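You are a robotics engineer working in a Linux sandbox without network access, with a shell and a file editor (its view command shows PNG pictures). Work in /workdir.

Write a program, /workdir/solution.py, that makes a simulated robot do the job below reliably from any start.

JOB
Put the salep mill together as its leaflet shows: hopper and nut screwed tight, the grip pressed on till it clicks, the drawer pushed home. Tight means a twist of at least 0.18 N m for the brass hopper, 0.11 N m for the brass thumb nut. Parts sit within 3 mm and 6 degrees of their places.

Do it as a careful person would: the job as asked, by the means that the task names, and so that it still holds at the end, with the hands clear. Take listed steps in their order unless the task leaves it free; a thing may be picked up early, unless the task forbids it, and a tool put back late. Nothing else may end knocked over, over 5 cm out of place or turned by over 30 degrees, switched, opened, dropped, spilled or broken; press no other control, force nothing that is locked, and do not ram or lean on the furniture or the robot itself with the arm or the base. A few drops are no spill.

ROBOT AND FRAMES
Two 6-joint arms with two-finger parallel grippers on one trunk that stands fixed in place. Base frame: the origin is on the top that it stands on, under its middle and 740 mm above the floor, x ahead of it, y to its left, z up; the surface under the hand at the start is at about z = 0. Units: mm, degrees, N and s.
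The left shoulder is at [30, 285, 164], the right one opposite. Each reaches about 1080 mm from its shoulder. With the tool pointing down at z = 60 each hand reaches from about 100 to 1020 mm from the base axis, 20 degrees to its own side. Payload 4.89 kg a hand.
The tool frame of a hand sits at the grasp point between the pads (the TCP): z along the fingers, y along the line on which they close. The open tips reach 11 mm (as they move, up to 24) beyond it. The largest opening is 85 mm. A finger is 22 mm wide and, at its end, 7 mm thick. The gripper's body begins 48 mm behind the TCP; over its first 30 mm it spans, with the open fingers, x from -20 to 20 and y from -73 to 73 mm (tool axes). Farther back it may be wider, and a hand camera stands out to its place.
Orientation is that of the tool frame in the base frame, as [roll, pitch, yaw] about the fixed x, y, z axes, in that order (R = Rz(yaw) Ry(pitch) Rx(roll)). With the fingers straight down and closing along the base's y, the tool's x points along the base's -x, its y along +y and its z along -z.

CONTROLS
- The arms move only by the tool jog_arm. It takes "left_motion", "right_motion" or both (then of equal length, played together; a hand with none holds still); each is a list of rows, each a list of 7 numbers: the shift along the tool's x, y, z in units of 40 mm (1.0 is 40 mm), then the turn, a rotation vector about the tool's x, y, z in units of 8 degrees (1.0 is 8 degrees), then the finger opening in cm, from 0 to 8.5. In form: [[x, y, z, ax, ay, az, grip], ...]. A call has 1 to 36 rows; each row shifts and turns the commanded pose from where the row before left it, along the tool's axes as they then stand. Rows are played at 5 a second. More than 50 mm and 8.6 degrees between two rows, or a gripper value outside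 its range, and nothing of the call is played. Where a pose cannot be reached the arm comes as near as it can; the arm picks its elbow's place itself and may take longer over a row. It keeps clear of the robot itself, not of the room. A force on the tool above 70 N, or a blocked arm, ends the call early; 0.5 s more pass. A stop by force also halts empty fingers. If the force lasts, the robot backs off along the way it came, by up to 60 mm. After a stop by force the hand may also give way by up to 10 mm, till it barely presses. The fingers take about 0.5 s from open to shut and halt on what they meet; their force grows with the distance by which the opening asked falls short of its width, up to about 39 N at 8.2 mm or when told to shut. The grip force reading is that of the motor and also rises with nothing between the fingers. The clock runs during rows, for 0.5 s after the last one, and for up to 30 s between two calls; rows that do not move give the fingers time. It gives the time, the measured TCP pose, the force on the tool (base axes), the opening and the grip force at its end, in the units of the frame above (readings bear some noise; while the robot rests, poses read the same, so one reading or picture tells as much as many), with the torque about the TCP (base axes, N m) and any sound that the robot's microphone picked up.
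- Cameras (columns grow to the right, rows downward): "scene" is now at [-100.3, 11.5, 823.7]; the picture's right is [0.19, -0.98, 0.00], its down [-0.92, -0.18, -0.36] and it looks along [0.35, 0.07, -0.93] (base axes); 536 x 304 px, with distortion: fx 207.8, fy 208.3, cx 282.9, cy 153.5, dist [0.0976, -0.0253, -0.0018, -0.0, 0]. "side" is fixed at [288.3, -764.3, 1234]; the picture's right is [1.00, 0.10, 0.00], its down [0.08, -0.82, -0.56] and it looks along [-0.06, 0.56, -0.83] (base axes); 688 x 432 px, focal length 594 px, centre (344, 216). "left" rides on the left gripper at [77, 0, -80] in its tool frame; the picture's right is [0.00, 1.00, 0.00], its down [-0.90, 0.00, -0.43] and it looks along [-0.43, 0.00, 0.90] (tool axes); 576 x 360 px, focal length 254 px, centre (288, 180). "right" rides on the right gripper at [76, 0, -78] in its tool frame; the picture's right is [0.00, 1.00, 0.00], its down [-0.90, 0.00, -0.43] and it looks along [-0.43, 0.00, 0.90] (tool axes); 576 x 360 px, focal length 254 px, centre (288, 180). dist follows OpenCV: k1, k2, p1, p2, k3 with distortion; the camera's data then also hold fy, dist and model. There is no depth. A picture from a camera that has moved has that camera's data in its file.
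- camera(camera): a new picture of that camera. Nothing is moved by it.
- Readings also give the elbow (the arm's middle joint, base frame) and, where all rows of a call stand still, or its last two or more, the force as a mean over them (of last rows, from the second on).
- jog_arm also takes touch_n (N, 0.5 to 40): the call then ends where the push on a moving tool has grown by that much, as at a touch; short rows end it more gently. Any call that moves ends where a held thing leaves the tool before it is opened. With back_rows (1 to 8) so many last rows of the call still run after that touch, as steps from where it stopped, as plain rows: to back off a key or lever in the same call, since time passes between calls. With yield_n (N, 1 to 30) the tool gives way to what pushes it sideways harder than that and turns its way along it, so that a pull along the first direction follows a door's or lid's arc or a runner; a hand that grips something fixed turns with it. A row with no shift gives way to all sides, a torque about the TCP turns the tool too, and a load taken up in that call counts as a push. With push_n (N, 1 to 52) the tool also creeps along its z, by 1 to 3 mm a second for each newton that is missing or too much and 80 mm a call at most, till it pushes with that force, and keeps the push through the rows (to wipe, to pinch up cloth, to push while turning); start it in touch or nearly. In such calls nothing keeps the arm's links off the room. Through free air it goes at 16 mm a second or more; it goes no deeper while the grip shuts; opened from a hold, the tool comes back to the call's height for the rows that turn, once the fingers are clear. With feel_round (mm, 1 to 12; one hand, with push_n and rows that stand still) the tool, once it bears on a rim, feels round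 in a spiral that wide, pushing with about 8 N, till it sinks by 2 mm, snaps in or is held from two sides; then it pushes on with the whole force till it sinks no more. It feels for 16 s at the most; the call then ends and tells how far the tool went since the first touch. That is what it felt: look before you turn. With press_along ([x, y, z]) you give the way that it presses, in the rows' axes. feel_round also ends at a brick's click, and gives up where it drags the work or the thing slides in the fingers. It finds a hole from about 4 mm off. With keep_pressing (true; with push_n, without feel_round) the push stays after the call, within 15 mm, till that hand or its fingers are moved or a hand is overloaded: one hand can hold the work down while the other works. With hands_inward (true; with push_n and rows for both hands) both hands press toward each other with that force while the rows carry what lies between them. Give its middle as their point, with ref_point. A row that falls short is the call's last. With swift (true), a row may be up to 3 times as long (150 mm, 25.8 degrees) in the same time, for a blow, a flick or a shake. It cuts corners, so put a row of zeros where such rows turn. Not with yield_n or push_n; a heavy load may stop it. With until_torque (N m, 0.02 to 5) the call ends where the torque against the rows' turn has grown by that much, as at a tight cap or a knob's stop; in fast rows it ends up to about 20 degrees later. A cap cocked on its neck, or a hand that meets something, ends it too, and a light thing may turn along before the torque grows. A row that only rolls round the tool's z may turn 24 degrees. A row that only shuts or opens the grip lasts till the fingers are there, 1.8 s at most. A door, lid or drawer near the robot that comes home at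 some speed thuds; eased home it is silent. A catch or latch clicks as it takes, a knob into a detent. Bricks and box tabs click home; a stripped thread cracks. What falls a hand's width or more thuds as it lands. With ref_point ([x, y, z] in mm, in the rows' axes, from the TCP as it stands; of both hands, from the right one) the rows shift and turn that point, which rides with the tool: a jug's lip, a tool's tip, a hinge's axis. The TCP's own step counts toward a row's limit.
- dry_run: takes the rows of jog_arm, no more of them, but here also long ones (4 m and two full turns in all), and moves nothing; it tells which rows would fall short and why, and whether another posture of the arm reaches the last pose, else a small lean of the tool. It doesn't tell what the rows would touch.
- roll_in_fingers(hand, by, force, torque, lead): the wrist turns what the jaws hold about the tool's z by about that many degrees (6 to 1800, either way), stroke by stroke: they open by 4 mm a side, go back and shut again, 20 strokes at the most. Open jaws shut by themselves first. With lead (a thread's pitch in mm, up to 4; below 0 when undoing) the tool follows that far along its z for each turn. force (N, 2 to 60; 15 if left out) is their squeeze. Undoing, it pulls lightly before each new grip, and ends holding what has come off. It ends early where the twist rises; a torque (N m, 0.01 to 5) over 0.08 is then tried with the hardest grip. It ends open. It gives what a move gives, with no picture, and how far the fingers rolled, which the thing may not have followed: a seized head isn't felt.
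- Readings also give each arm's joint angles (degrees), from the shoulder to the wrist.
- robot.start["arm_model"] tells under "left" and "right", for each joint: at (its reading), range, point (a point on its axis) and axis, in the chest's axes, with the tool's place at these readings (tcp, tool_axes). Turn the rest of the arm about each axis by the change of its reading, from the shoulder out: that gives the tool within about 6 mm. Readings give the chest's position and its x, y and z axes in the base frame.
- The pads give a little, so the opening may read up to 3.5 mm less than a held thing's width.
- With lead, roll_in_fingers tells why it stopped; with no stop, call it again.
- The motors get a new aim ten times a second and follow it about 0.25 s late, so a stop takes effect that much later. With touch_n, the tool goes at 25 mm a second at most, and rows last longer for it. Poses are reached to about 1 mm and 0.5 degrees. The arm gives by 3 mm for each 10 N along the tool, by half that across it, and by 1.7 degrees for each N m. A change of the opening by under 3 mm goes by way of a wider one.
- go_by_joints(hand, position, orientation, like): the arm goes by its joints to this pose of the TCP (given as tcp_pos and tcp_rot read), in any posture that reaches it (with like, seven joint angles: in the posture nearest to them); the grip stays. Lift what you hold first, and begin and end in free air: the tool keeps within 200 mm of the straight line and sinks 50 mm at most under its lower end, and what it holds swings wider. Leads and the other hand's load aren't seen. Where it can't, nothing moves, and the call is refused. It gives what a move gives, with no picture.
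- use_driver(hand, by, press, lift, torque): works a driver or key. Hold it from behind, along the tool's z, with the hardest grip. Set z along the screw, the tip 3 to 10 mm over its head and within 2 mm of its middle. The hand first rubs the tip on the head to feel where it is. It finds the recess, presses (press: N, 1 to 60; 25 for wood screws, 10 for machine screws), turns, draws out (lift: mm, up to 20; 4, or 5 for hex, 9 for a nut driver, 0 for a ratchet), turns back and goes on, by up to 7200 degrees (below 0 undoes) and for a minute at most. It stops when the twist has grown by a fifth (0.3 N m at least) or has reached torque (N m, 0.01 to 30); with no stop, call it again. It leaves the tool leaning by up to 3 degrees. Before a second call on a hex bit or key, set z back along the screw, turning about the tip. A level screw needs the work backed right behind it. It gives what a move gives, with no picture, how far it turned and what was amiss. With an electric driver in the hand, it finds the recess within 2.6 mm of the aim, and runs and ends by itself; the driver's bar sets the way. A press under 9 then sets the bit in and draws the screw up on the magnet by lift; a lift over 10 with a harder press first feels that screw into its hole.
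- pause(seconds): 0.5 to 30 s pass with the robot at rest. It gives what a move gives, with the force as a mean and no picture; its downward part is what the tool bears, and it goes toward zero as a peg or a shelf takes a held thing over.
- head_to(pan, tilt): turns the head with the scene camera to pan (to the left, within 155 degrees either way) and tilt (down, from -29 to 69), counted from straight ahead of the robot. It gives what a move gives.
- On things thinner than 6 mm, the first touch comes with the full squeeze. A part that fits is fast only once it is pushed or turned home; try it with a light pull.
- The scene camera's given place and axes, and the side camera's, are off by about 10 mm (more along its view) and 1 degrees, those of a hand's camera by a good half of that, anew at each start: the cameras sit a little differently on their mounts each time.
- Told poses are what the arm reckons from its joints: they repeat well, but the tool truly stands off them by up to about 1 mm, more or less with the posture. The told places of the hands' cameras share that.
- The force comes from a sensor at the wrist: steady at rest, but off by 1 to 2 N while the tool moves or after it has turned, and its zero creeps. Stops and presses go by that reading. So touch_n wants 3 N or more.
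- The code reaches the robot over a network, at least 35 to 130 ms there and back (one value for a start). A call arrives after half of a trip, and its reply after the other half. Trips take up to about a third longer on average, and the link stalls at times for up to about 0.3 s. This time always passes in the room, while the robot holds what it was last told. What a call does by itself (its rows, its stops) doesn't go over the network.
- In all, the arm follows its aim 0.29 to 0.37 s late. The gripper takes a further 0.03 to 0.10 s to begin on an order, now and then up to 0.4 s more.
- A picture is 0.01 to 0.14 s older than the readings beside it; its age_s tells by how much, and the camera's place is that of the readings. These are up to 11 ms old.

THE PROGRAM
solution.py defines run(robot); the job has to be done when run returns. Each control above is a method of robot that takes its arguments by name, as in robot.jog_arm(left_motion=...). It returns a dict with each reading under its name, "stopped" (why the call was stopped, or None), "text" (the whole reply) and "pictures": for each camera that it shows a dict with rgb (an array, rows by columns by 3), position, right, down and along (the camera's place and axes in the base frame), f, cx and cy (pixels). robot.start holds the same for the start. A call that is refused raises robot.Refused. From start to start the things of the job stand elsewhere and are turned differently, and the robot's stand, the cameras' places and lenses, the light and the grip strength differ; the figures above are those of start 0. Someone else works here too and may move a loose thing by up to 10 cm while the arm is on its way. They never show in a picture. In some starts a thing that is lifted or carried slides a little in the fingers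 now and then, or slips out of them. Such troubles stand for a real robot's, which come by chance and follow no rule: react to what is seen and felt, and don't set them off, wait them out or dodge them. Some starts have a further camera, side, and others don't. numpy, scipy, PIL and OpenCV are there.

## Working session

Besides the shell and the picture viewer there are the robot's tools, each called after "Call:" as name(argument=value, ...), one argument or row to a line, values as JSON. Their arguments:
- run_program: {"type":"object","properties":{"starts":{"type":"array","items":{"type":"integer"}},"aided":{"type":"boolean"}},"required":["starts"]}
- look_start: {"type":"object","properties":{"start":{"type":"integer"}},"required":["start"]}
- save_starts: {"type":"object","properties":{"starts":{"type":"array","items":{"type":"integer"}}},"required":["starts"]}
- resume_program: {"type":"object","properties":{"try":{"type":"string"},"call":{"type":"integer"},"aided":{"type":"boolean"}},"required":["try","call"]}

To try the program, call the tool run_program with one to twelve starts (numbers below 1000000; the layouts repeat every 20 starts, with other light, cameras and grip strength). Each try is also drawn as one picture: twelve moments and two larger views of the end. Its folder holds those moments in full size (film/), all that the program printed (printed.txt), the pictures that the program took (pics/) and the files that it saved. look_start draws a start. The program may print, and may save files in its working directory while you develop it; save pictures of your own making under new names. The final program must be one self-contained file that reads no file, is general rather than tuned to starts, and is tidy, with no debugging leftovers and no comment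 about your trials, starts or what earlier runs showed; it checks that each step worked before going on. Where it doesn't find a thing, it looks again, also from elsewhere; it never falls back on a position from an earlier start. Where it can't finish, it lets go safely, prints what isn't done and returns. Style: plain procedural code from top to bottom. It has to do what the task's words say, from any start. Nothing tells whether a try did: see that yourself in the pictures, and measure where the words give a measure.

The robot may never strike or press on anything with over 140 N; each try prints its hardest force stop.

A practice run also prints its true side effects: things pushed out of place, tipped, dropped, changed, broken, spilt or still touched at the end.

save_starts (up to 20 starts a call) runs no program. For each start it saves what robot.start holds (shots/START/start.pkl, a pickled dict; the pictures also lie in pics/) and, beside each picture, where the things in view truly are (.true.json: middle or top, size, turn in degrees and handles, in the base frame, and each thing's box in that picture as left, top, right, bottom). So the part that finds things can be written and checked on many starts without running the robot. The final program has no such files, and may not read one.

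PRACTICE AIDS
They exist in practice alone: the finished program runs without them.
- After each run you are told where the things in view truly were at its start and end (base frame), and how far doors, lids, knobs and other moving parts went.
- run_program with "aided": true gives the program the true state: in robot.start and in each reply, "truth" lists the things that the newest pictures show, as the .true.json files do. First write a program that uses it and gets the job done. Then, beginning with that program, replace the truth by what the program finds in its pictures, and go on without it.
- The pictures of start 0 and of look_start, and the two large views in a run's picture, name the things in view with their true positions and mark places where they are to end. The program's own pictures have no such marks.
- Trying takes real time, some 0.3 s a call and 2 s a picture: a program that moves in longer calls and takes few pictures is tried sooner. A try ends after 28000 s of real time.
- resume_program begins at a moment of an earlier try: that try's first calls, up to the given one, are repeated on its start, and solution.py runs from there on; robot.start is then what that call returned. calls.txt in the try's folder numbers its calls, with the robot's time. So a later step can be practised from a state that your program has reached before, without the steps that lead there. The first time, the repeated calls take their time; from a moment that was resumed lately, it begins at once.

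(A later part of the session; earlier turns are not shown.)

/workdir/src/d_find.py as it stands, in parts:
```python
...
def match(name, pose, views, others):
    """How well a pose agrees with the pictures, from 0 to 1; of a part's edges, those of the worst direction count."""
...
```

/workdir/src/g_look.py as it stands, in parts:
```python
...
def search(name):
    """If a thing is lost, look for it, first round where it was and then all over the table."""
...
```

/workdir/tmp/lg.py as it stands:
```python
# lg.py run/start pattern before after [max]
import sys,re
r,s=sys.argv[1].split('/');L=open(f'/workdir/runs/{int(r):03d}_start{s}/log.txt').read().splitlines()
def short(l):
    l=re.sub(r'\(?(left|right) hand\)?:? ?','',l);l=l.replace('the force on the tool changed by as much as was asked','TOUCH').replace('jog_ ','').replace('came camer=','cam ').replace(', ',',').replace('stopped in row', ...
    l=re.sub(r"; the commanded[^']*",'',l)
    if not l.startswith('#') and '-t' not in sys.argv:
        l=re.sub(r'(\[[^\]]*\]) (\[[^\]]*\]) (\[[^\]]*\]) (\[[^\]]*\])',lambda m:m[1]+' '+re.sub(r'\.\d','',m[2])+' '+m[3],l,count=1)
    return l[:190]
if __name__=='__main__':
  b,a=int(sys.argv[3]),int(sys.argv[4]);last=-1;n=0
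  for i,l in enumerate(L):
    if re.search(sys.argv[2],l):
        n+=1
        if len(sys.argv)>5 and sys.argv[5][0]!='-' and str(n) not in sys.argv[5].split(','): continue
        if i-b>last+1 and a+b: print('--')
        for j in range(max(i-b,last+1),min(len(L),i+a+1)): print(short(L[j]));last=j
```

View /workdir/tmp/m.png

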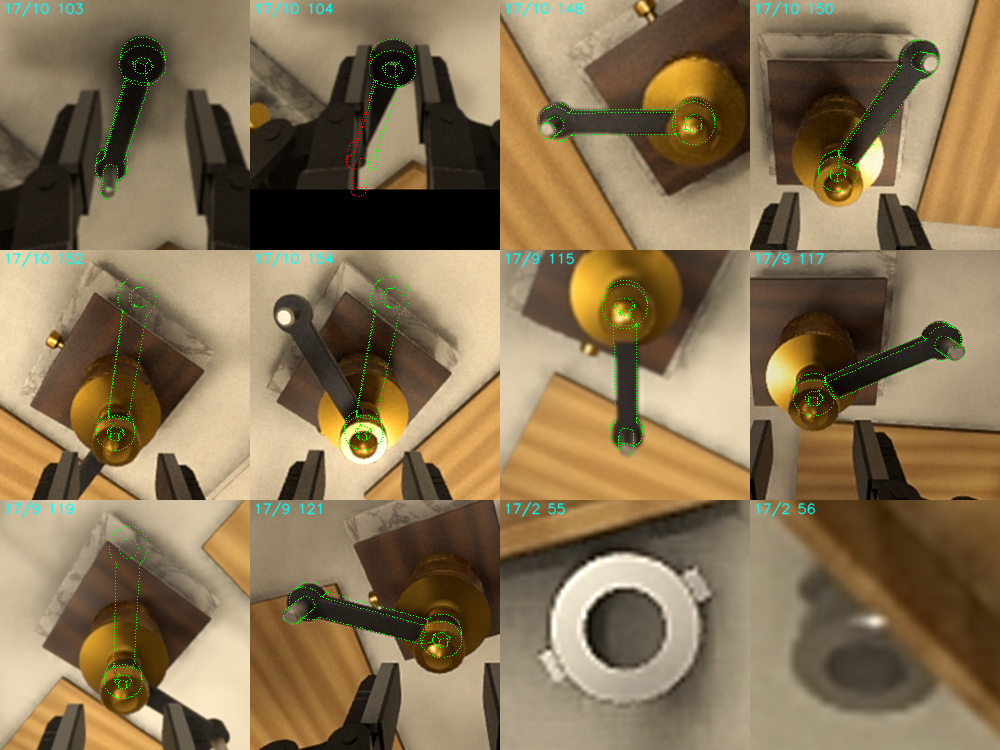

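```bash
cd /workdir && cat > tmp/loads.py <<'E'
import sys,re,glob,numpy as np,collections
C=collections.Counter()
for f in sorted(sum([glob.glob(f'/workdir/runs/{int(r):03d}_start*/log.txt') for r in sys.argv[1:]],[])):
    g='';o=[];k=0
    for l in open(f):
        if l.startswith('# choose_grasp') and 'None' not in l: g=re.search(r' y(\S+) t(\S+)',l);g=f'y{float(g[1]):.0f}p{180-float(g[2]):.0f}';k=0
        if 'view ' in l: v=l.split()[-1]
        m=re.match(r'# load (\w+) (\[.*?\]) (\[.*?\]) (\[.*?\])  ERR (\[.*?\]) true \S+ t(\d+)',l)
        if m:
            C[m[1]]+=1;s,d,r,e=[np.array(eval(m[i])) for i in(2,3,4,5)];k+=1
            if max(np.linalg.norm(d),np.linalg.norm(r)/1.5,np.linalg.norm(e)/1.8)>1.5 and k<4: o.append(f"{m[1][:3]}{v}#{k} {g} s{s.max():.2f} d{np.linalg.norm(d):.0f}/{np.linalg.norm(r):.0f} e{np.linalg.norm(e):.0f}")
    if o: print(f.split('/')[-2],'; '.join(o[:14]))
print(C)
E
python tmp/loads.py 16 17; python tmp/lg.py 17/10 'drawer missed' 7 0 1,2 | grep -v cam | cut -c1-150;  python tmp/lg.py 17/1 'drawer missed' 6 0 1 | grep -v cam | cut -c1-150
```

```text
016_start0 dra17#1 y-0p12 s0.61 d2/1 e1; spi24#1 y180p0 s0.65 d3/2 e3; spi51#3 y-0p50 s0.56 d3/1 e1; cra87#1 y165p0 s0.50 d1/0 e4; cra88#2 y165p0 s0.32 d2/2 e7; cra89#3 y165p0 s0.47 d0/0 e7
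016_start12 spi57#1 y180p50 s0.63 d2/0 e1
016_start13 cra54#1 y15p0 s0.39 d0/0 e5
017_start1 spi34#2 y180p0 s0.65 d2/2 e2; spi35#3 y180p0 s0.56 d0/0 e3; cra59#1 y15p0 s0.28 d1/4 e3; cra65#1 y-0p90 s0.42 d9/15 e11; cra78#1 y-0p90 s0.45 d4/8 e3
017_start10 dra24#1 y-0p25 s0.52 d1/1 e4; dra25#2 y-0p25 s0.59 d5/2 e1; dra37#2 y90p0 s0.55 d2/4 e1; cra104#1 y-165p0 s0.38 d10/11 e16; cra110#1 y15p0 s0.19 d2/13 e11; cra111#2 y15p0 s0.39 d0/0 e11; cra112#3 y15p0 s0.34 d0/0 e10; cra123#1 y15p0 s0.18 d3/11 e9; cra124#2 y15p0 s0.43 d0/0 e9; cra125#3 y15p0 s0.43 d0/0 e9; cra135#1 y-0p0 s0.75 d2/1 e1; nut141#1 y180p0 s0.65 d4/1 e1; gri159#1 y165p0 s0.58 d2/1 e1; gri228#1 y-165p0 s0.31 d6/3 e46
017_start5 dra31#1 y90p125 s0.41 d5/4 e4; gri510#1 y165p110 s0.52 d12/18 e0
017_start6 rin49#1 y15p25 s0.52 d0/0 e3; rin50#2 y15p25 s0.53 d0/0 e3; rin51#3 y15p25 s0.50 d0/0 e3
017_start7 dra31#1 y90p0 s0.56 d2/1 e1; cra74#1 y-165p0 s0.39 d3/15 e7; cra81#1 y180p90 s0.56 d1/1 e3; cra90#1 y-165p90 s0.58 d2/2 e2; cra102#1 y165p90 s0.66 d2/0 e16; cra121#1 y0p125 s0.31 d2/0 e3
017_start9 dra32#1 y90p125 s0.54 d1/10 e1; dra44#1 y90p25 s0.47 d1/1 e3; dra45#2 y90p25 s0.43 d0/0 e3; rin71#1 y30p25 s0.54 d1/4 e0; rin72#2 y30p25 s0.59 d2/5 e2
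Counter({'grip': 110, 'drawer': 62, 'crank': 59, 'spindle': 50, 'ring': 43, 'nut': 42, 'hopper': 40, 'cover': 34})
--
71 left_=7 220.9 [191.9,44.0,114.7] [-179,-26,-89] [0.3,-2.4,-0.5] 4.1 37.0 
72 left_=10 touch=6 223.7 [192.4,44.1,74.3] [-178,-27,-90] [-0.5,0.2,-0.3] 4.1 37.6 
# load drawer [0.6,0.65] [-0.1,0.0,-0.0] [-0.1,-0.0,0.0]  ERR [-1.1,1.0,1.2] true y-90.0 t3
# follow box [0.49,0.49] d0.6 [338.7,25.3,0.0] y-89.4 t0.0 ERR [-0.3,0.3,0.0] true y-89.0 t0 
74 left_=16 touch=5 226.0 [197.2,44.0,73.4] [-179,-27,-90] [0.1,0.1,-0.7] 4.1 36.7 ['ST 5 TOUCH']
75 left_=2 227.1 [192.6,43.7,75.2] [-179,-27,-90] [-0.1,-0.3,-1.2] 4.1 37.1 
# SETBACK the drawer missed its opening 
--
79 left_=7 232.9 [193.1,44.1,114.7] [-179,-26,-89] [-0.2,-0.2,-0.2] 4.1 36.8 
80 left_=10 touch=6 235.7 [194.1,43.5,74.6] [-179,-26,-89] [0.2,0.0,-0.4] 4.1 36.8 
# load drawer [0.64,0.66] [0.0,0.1,-0.0] [0.1,-0.2,0.2]  ERR [-0.7,0.8,1.2] true y-89.0 t2
# follow box [0.49,0.34] d0.3 [340.5,25.4,0.0] y-89.0 t0.0 ERR [-0.5,0.4,0.0] true y-89.0 t0 
82 left_=16 touch=5 237.9 [199.0,43.8,74.1] [-179,-27,-89] [0.1,0.5,-0.4] 4.1 36.6 ['ST 5 TOUCH']
83 left_=2 239.1 [194.9,43.1,74.3] [179,-27,-89] [0.0,0.6,0.5] 4.1 36.8 
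# SETBACK the drawer missed its opening 
--
67 left_=10 touch=6 206.8 [483.3,40.5,59.3] [-179,0,155] [-0.5,-0.9,0.4] 58.5 34.6 
# load drawer [0.47,0.49] [0.0,0.1,0.1] [-0.2,0.1,-0.0]  ERR [-0.2,-0.1,0.8] true y66.0 t3
# follow box [0.65] d0.0 [364.8,93.6,0.0] y65.7 t0.0 ERR [0.8,0.6,0.0] true y66.0 t0 
69 left_=16 touch=5 210.3 [448.9,55.3,58.6] [-179,0,155] [-0.5,1.1,-0.8] 58.5 34.3 ['ST 13 TOUCH']
70 left_=8 212.7 [482.8,39.8,58.9] [-179,0,155] [0.2,0.6,-0.3] 58.5 34.0 
# SETBACK the drawer missed its opening 
```

```bash
cd /workdir && wc -l src/*.py && cat build.py && cat src/a_geom.py src/b_models.py
```

```text
   177 src/a_geom.py
    72 src/b_models.py
    54 src/base0.py
   130 src/c_fit.py
   303 src/d_find.py
   105 src/dev.py
   122 src/e_arm.py
   120 src/f_move.py
   190 src/g_look.py
   158 src/h_plan.py
   426 src/i_skills.py
    57 src/j_run.py
    80 src/old_motion.py
    77 src/test1.py
    42 src/test2.py
    39 src/test3.py
    37 src/test4.py
    21 src/test5.py
    35 src/test6.py
    26 src/test7.py
  2271 total
import glob,sys,pickle
s=''.join(open(f).read() for f in sorted(glob.glob('/workdir/src/[a-k]_*.py')))
a=sys.argv[1:]
if a[:1]!=['final']:
    s+=open('/workdir/src/dev.py').read()
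    if len(a)>=2:
        S=pickle.load(open(glob.glob(f'/workdir/runs/{a[0]}/**/states.pkl',recursive=True)[0],'rb'))
        s+=f'RESUME={S[int(a[1])]!r}\nCOUNT={int(a[2]) if len(a)>2 else 99}\n'
    else: s+='RESUME=None\n'+(a[0]+'\n' if a else '')
open('/workdir/solution.py','w').write(s);compile(s,'solution.py','exec')
import functools
import itertools
import re

import cv2
import numpy as np
from scipy import ndimage
from scipy.optimize import linprog
from scipy.spatial import cKDTree
from scipy.spatial.distance import cdist
from scipy.spatial.transform import Rotation

# ---------------------------------------------------------------- poses (4 x 4 matrices; mm, degrees)

UP = np.array([0.0, 0.0, 1.0])


def shift(x=0.0, y=0.0, z=0.0):
    pose = np.eye(4)
    pose[:3, 3] = x, y, z
    return pose


def turn(x=0.0, y=0.0, z=0.0):
    """The pose of a rotation vector."""
    pose = np.eye(4)
    pose[:3, :3] = cv2.Rodrigues(np.radians(np.array([x, y, z], float)))[0]
    return pose


def inv(pose):
    return np.linalg.inv(pose)


def unit(v):
    v = np.asarray(v, float)
    return v / np.maximum(np.linalg.norm(v, axis=-1, keepdims=True), 1e-9)


def apply(pose, points):
    return np.asarray(points) @ pose[:3, :3].T + pose[:3, 3]


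def rotvec(pose):
    return Rotation.from_matrix(pose[:3, :3]).as_rotvec(degrees=True)


def wrap(angle, period=360.0):
    return (angle + period / 2) % period - period / 2


def heading(v):
    return float(np.degrees(np.arctan2(v[1], v[0])))


def tilt(pose):
    return float(np.degrees(np.arccos(np.clip(pose[2, 2], -1, 1))))


def apart(one, other):
    """The distance and the angle between two poses."""
    return np.linalg.norm(one[:3, 3] - other[:3, 3]), np.linalg.norm(rotvec(inv(one) @ other))


def nudged(pose, x, about=(0, 0, 0)):
    """The pose shifted by x[:3] and turned by x[3:6] (outer axes) about one of its own points."""
    centre = apply(pose, about)
    return shift(*(centre + x[:3])) @ turn(*x[3:6]) @ shift(*-centre) @ pose


# ---------------------------------------------------------------- solids and their outlines

SIDES = 48


def in_polygon(corners, u, v):
    inside = np.zeros(u.shape, bool)
    for (u0, v0), (u1, v1) in zip(corners, np.roll(corners, -1, axis=0)):
        if v0 != v1:
            inside ^= ((v0 > v) != (v1 > v)) & (u < u0 + (v - v0) * (u1 - u0) / (v1 - v0))
    return inside


def arc(radius, first=0.0, last=360.0 - 360.0 / SIDES, count=SIDES):
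    angles = np.radians(np.linspace(first, last, count))
    return radius * np.c_[np.cos(angles), np.sin(angles)]


def lathe(stuff, profile, pose=np.eye(4)):
    """A turned solid; the profile lists (radius, height) up the outside and down the inside."""
    profile = np.array(profile, float)
    rings = np.array([np.c_[arc(max(r, 1e-3)), np.full(SIDES, z)] for r, z in profile])
    return dict(stuff=stuff, pose=pose, rings=rings,
                inside=lambda p: in_polygon(profile, np.hypot(p[:, 0], p[:, 1]), p[:, 2]))


def prism(stuff, corners, low, high, pose=np.eye(4)):
    """An outline (counter-clockwise) drawn up from one height to another."""
    corners = np.array(corners, float)
    side = unit(np.roll(corners, -1, axis=0) - corners)
    inset = corners + 1e-2 * (side + np.roll(side, 1, axis=0)) @ [[0, 1], [-1, 0]]
    rings = np.array([np.c_[c, np.full(len(c), z)]
                      for c, z in ((inset, low), (corners, low), (corners, high), (inset, high))])
    return dict(stuff=stuff, pose=pose, rings=rings, capped=True,
                inside=lambda p: in_polygon(corners, p[:, 0], p[:, 1]) & (p[:, 2] >= low) & (p[:, 2] < high))


def block(stuff, x0, x1, y0, y1, low, high):
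    return prism(stuff, [(x0, y0), (x1, y0), (x1, y1), (x0, y1)], low, high)


def edges_of(solid, gap):
    """Points along a solid's edges, each with its direction and the normals of its two faces."""
    a = apply(solid["pose"], solid["rings"])
    b, c = np.roll(a, -1, axis=1), np.roll(a, -1, axis=0)
    normal = unit(np.cross(np.roll(c, -1, axis=1) - a, c - b))
    real = np.ptp(a, axis=1).max(axis=1) > 0.1
    if solid.get("capped"):
        real[[0, -1]] = False
    rows = []
    for i in np.flatnonzero(real):
        walked = 0.0
        for j in range(a.shape[1]):
            length = np.linalg.norm(b[i, j] - a[i, j])
            count = int((walked + length) / gap + 0.37) - int(walked / gap + 0.37)
            walked += length
            sides = [(b[i, j], normal[i - 1, j], count)]
            if real[(i + 1) % len(real)]:
                sides.append((c[i, j], normal[i, j - 1], int(np.linalg.norm(c[i, j] - a[i, j]) / gap + 0.37)))
            for end, other, count in sides:
                rows += [(a[i, j] + (k + 0.5) / count * (end - a[i, j]), end - a[i, j], normal[i, j], other)
                         for k in range(count)]
    return rows


def shape(solids, gap, cell):
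    """All that is needed to look for a thing and to keep clear of it."""
    point, along, one, other = map(np.array, zip(*[row for s in solids for row in edges_of(s, gap)]))
    corners = np.vstack([apply(s["pose"], s["rings"].reshape(-1, 3)) for s in solids])
    low, high = corners.min(axis=0), corners.max(axis=0)
    origin = low - 2.5 * cell
    size = np.ceil((high - low) / cell).astype(int) + 6
    stuff = np.zeros(size, np.uint8)
    for s in solids:
        own = apply(s["pose"], s["rings"].reshape(-1, 3))
        span = tuple(slice(int(a), int(b) + 2) for a, b in zip((own.min(axis=0) - origin) / cell,
                                                               (own.max(axis=0) - origin) / cell))
        centres = origin + cell * np.mgrid[span].reshape(3, -1).T
        stuff[span][s["inside"](apply(inv(s["pose"]), centres)).reshape(stuff[span].shape)] = s["stuff"]
    core = ndimage.binary_erosion(stuff > 0)
    skin = np.argwhere((stuff > 0) & ~core)
    skin = skin[np.unique((skin * cell / (2 * gap)).astype(int), axis=0, return_index=True)[1]]
    return dict(point=point, along=unit(along), one=one, other=other, sharp=(one * other).sum(axis=1) < 0.8,
                core=core, origin=origin, cell=cell, middle=(low + high) / 2,
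                radius=np.linalg.norm(corners - (low + high) / 2, axis=1).max(),
                skin=origin + cell * skin, stuff=stuff[tuple(skin.T)])


def hidden(thing, points, eye):
    """Which points the thing hides from the eye (all in its own frame)."""
    start, ray = (points - thing["origin"]) / thing["cell"] + 0.5, unit(eye - points) + 1e-9
    one, other = -start / ray, (thing["core"].shape - start) / ray
    enter, leave = np.maximum(np.minimum(one, other).max(axis=1), 1 / min(thing["cell"], 1)), np.maximum(one, other).min(axis=1)
    near = leave > enter
    if near.any():
        steps = np.minimum(enter[near, None] + np.arange(0, (leave - enter).max(), 2.5), leave[near, None])
        index = [(start[near, k, None] + ray[near, k, None] * steps).astype(np.int32) for k in range(3)]
        near[near] = thing["core"].ravel()[np.ravel_multi_index(index, thing["core"].shape, mode="clip")].any(axis=1)
    return near


def outline(thing, eye):
    """The numbers of the edge points that show from the eye."""
    ray = eye - thing["point"]
    one, other = (thing["one"] * ray).sum(axis=1) > 0, (thing["other"] * ray).sum(axis=1) > 0
    shown = np.flatnonzero((one != other) | (thing["sharp"] & one))
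    return shown[~hidden(thing, thing["point"][shown], eye)]


# ---------------------------------------------------------------- the things (origin: on the axis, at the foot)

WALNUT, WOOD, BRASS, STEEL, IRON, PALE = range(1, 7)
HEX = arc(3 ** -0.5, 30, 330, 6)
CRANK_THROW = 72.0
PARTS = ("drawer", "spindle", "ring", "hopper", "cover", "crank", "nut", "grip")
ROUND = ("spindle", "hopper", "cover", "nut", "grip")


def make_solids():
    half_collar = np.vstack([arc(24.25, 13, 167, 22), arc(20.55, 164.6, 15.4, 22)])
    box = [
        block(PALE, -69.6, 69.6, -69.6, 69.6, 0, 21.6),
        prism(WALNUT, [(-49.7, -49.7), (-32, -49.7), (-32, 40), (32, 40), (32, -49.7), (49.7, -49.7),
                       (49.7, 49.7), (-49.7, 49.7)], 21.6, 60),
        block(WALNUT, -52.55, 52.55, -52.55, 52.55, 60, 69.9),
        block(BRASS, -30, 30, -52.9, -52.55, 62, 69.6),
        prism(IRON, half_collar, 69.9, 80), prism(IRON, -half_collar, 69.9, 80),
        lathe(IRON, [(3.28, 70.3), (8.06, 70.3), (8.06, 70.6), (3.28, 70.6)])]
    drawer = [
        prism(WOOD, [(-28.4, -44.4), (28.4, -44.4), (28.4, 44.4), (-28.4, 44.4), (-28.4, -44.399), (-25.2, -41.199),
                     (-25.2, 41.2), (25.2, 41.2), (25.2, -41.2), (-25.2, -41.2)], 0, 33.6),
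        block(WOOD, -25.2, 25.2, -41.2, 41.2, 0, 4),
        lathe(BRASS, [(0, 0), (3.7, 0), (3.7, 10.3), (7.8, 10.3), (7.8, 17.6), (0, 17.6)],
              shift(0, -44.4, 17.2) @ turn(90, 0, 0))]
    spindle = [
        lathe(STEEL, [(0, 0), (2.6, 0), (2.6, 11.8), (14.2, 11.8), (7.7, 29.4), (6, 29.4), (6, 84), (0, 84)]),
        prism(STEEL, 8.05 * HEX, 84, 93), lathe(STEEL, [(0, 93), (2.95, 93), (2.95, 105), (0, 105)])]
    ring = [
        lathe(STEEL, [(15.6, 0), (19.6, 0), (19.6, 20), (10.9, 20), (9.7, 12)]),
        block(STEEL, 19.3, 24, -4.2, 4.2, 4, 9.5), block(STEEL, -24, -19.3, -4.2, 4.2, 4, 9.5)]
    hopper = [lathe(BRASS, [(24.7, 0), (28.85, 0), (28.95, 55), (26.4, 55), (26.4, 42), (12.8, 24), (12.8, 20), (24.7, 20)])]
    cover = [lathe(BRASS, [(23.5, 0), (25.9, 0), (25.9, 6), (29, 6), (29, 10), (10, 12.7), (10, 21.8), (6.6, 21.8),
                           (6.6, 6), (23.5, 6)])]
    eye = np.vstack([arc(11.05, 30, 389.99, SIDES + 1), 8.45 * arc(3 ** -0.5, 389.99, 30, 7)])
    crank = [
        prism(IRON, eye, 0, 9),
        prism(IRON, np.vstack([[(9.4, 5.7), (9.4, -5.7)], arc(9.1, -141, 141, 36) + [CRANK_THROW, 0]]), 1, 8.7),
        lathe(STEEL, [(0, 8.7), (3.95, 8.7), (3.95, 24.6), (0, 24.6)], shift(CRANK_THROW))]
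    nut = [lathe(BRASS, [(0, 8), (3.05, 8), (3.05, 0), (7.4, 0), (7.4, 4.1), (12.85, 4.1), (12.85, 13.2), (7.8, 13.2),
                         (7.05, 17.8), (3.5, 19.8), (0, 20.5)])]
    grip = [lathe(WALNUT, [(0, 16), (3.9, 16), (3.9, 0), (8.9, 0), (9.3, 4), (11.7, 12.8), (11.95, 25.8), (9.05, 31),
                           (0, 32.5)])]
    board = [block(WOOD, -135, 127, -100, 100, 0, 10), block(WOOD, 127, 135, -100, 100, 0, 32)]
    puck = [lathe(WOOD, [(3, 10), (16.5, 10), (16.5, 22), (3, 22)], shift(70, -50))]
    panels = ([(x, x + 100, y, y + 88) for x in (-200, -100, 0, 100) for y in (99, 187)]
              + [(-200, -100, 11, 99), (-100, 50, 11, 99), (50, 200, 11, 99)])
    sheet = ([block(PALE, -210, 210, 0, 304, -4, -0.2), block(PALE, -207, 207, 8, 300, -12, -4),
              block(WALNUT, 93, 147, 21, 75, -4, 0.2)]
             + [block(PALE, *panel, -0.2, 0) for panel in panels])
    leaflet = [dict(solid, pose=shift(-96, 0, 2) @ turn(0, 0, -90) @ turn(60, 0, 0)) for solid in sheet]
    finger = [block(IRON, -12, 12, -1, 14, -39, 1), block(IRON, -20, 20, -1, 40, -70, -26)]
    return {"box": box, "drawer": drawer, "spindle": spindle, "ring": ring, "hopper": hopper, "cover": cover,
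            "crank": crank, "nut": nut, "grip": grip, "left board": board + puck, "right board": board,
            "leaflet": leaflet, "finger": finger}


SOLIDS = make_solids()
GRAIN = {"box": (2.0, 1.0), "left board": (3.0, 1.0), "right board": (3.0, 1.0), "leaflet": (6.0, 2.5), "finger": (6.0, 1.5)}
THINGS = {name: shape(solids, *GRAIN.get(name, (1.5, 0.5))) for name, solids in SOLIDS.items()}
THINGS["bare box"] = THINGS["box"]


def tip_reach(opening):
    """How far the finger tips stand out beyond the TCP."""
    return 11 + 57.15 * (np.sqrt(1 - (opening / 114.3 - 0.095) ** 2) - 0.761)


def pad_poses(opening):
    return [turn(0, 0, side) @ shift(0, opening / 2, tip_reach(opening)) for side in (0, 180)]
```

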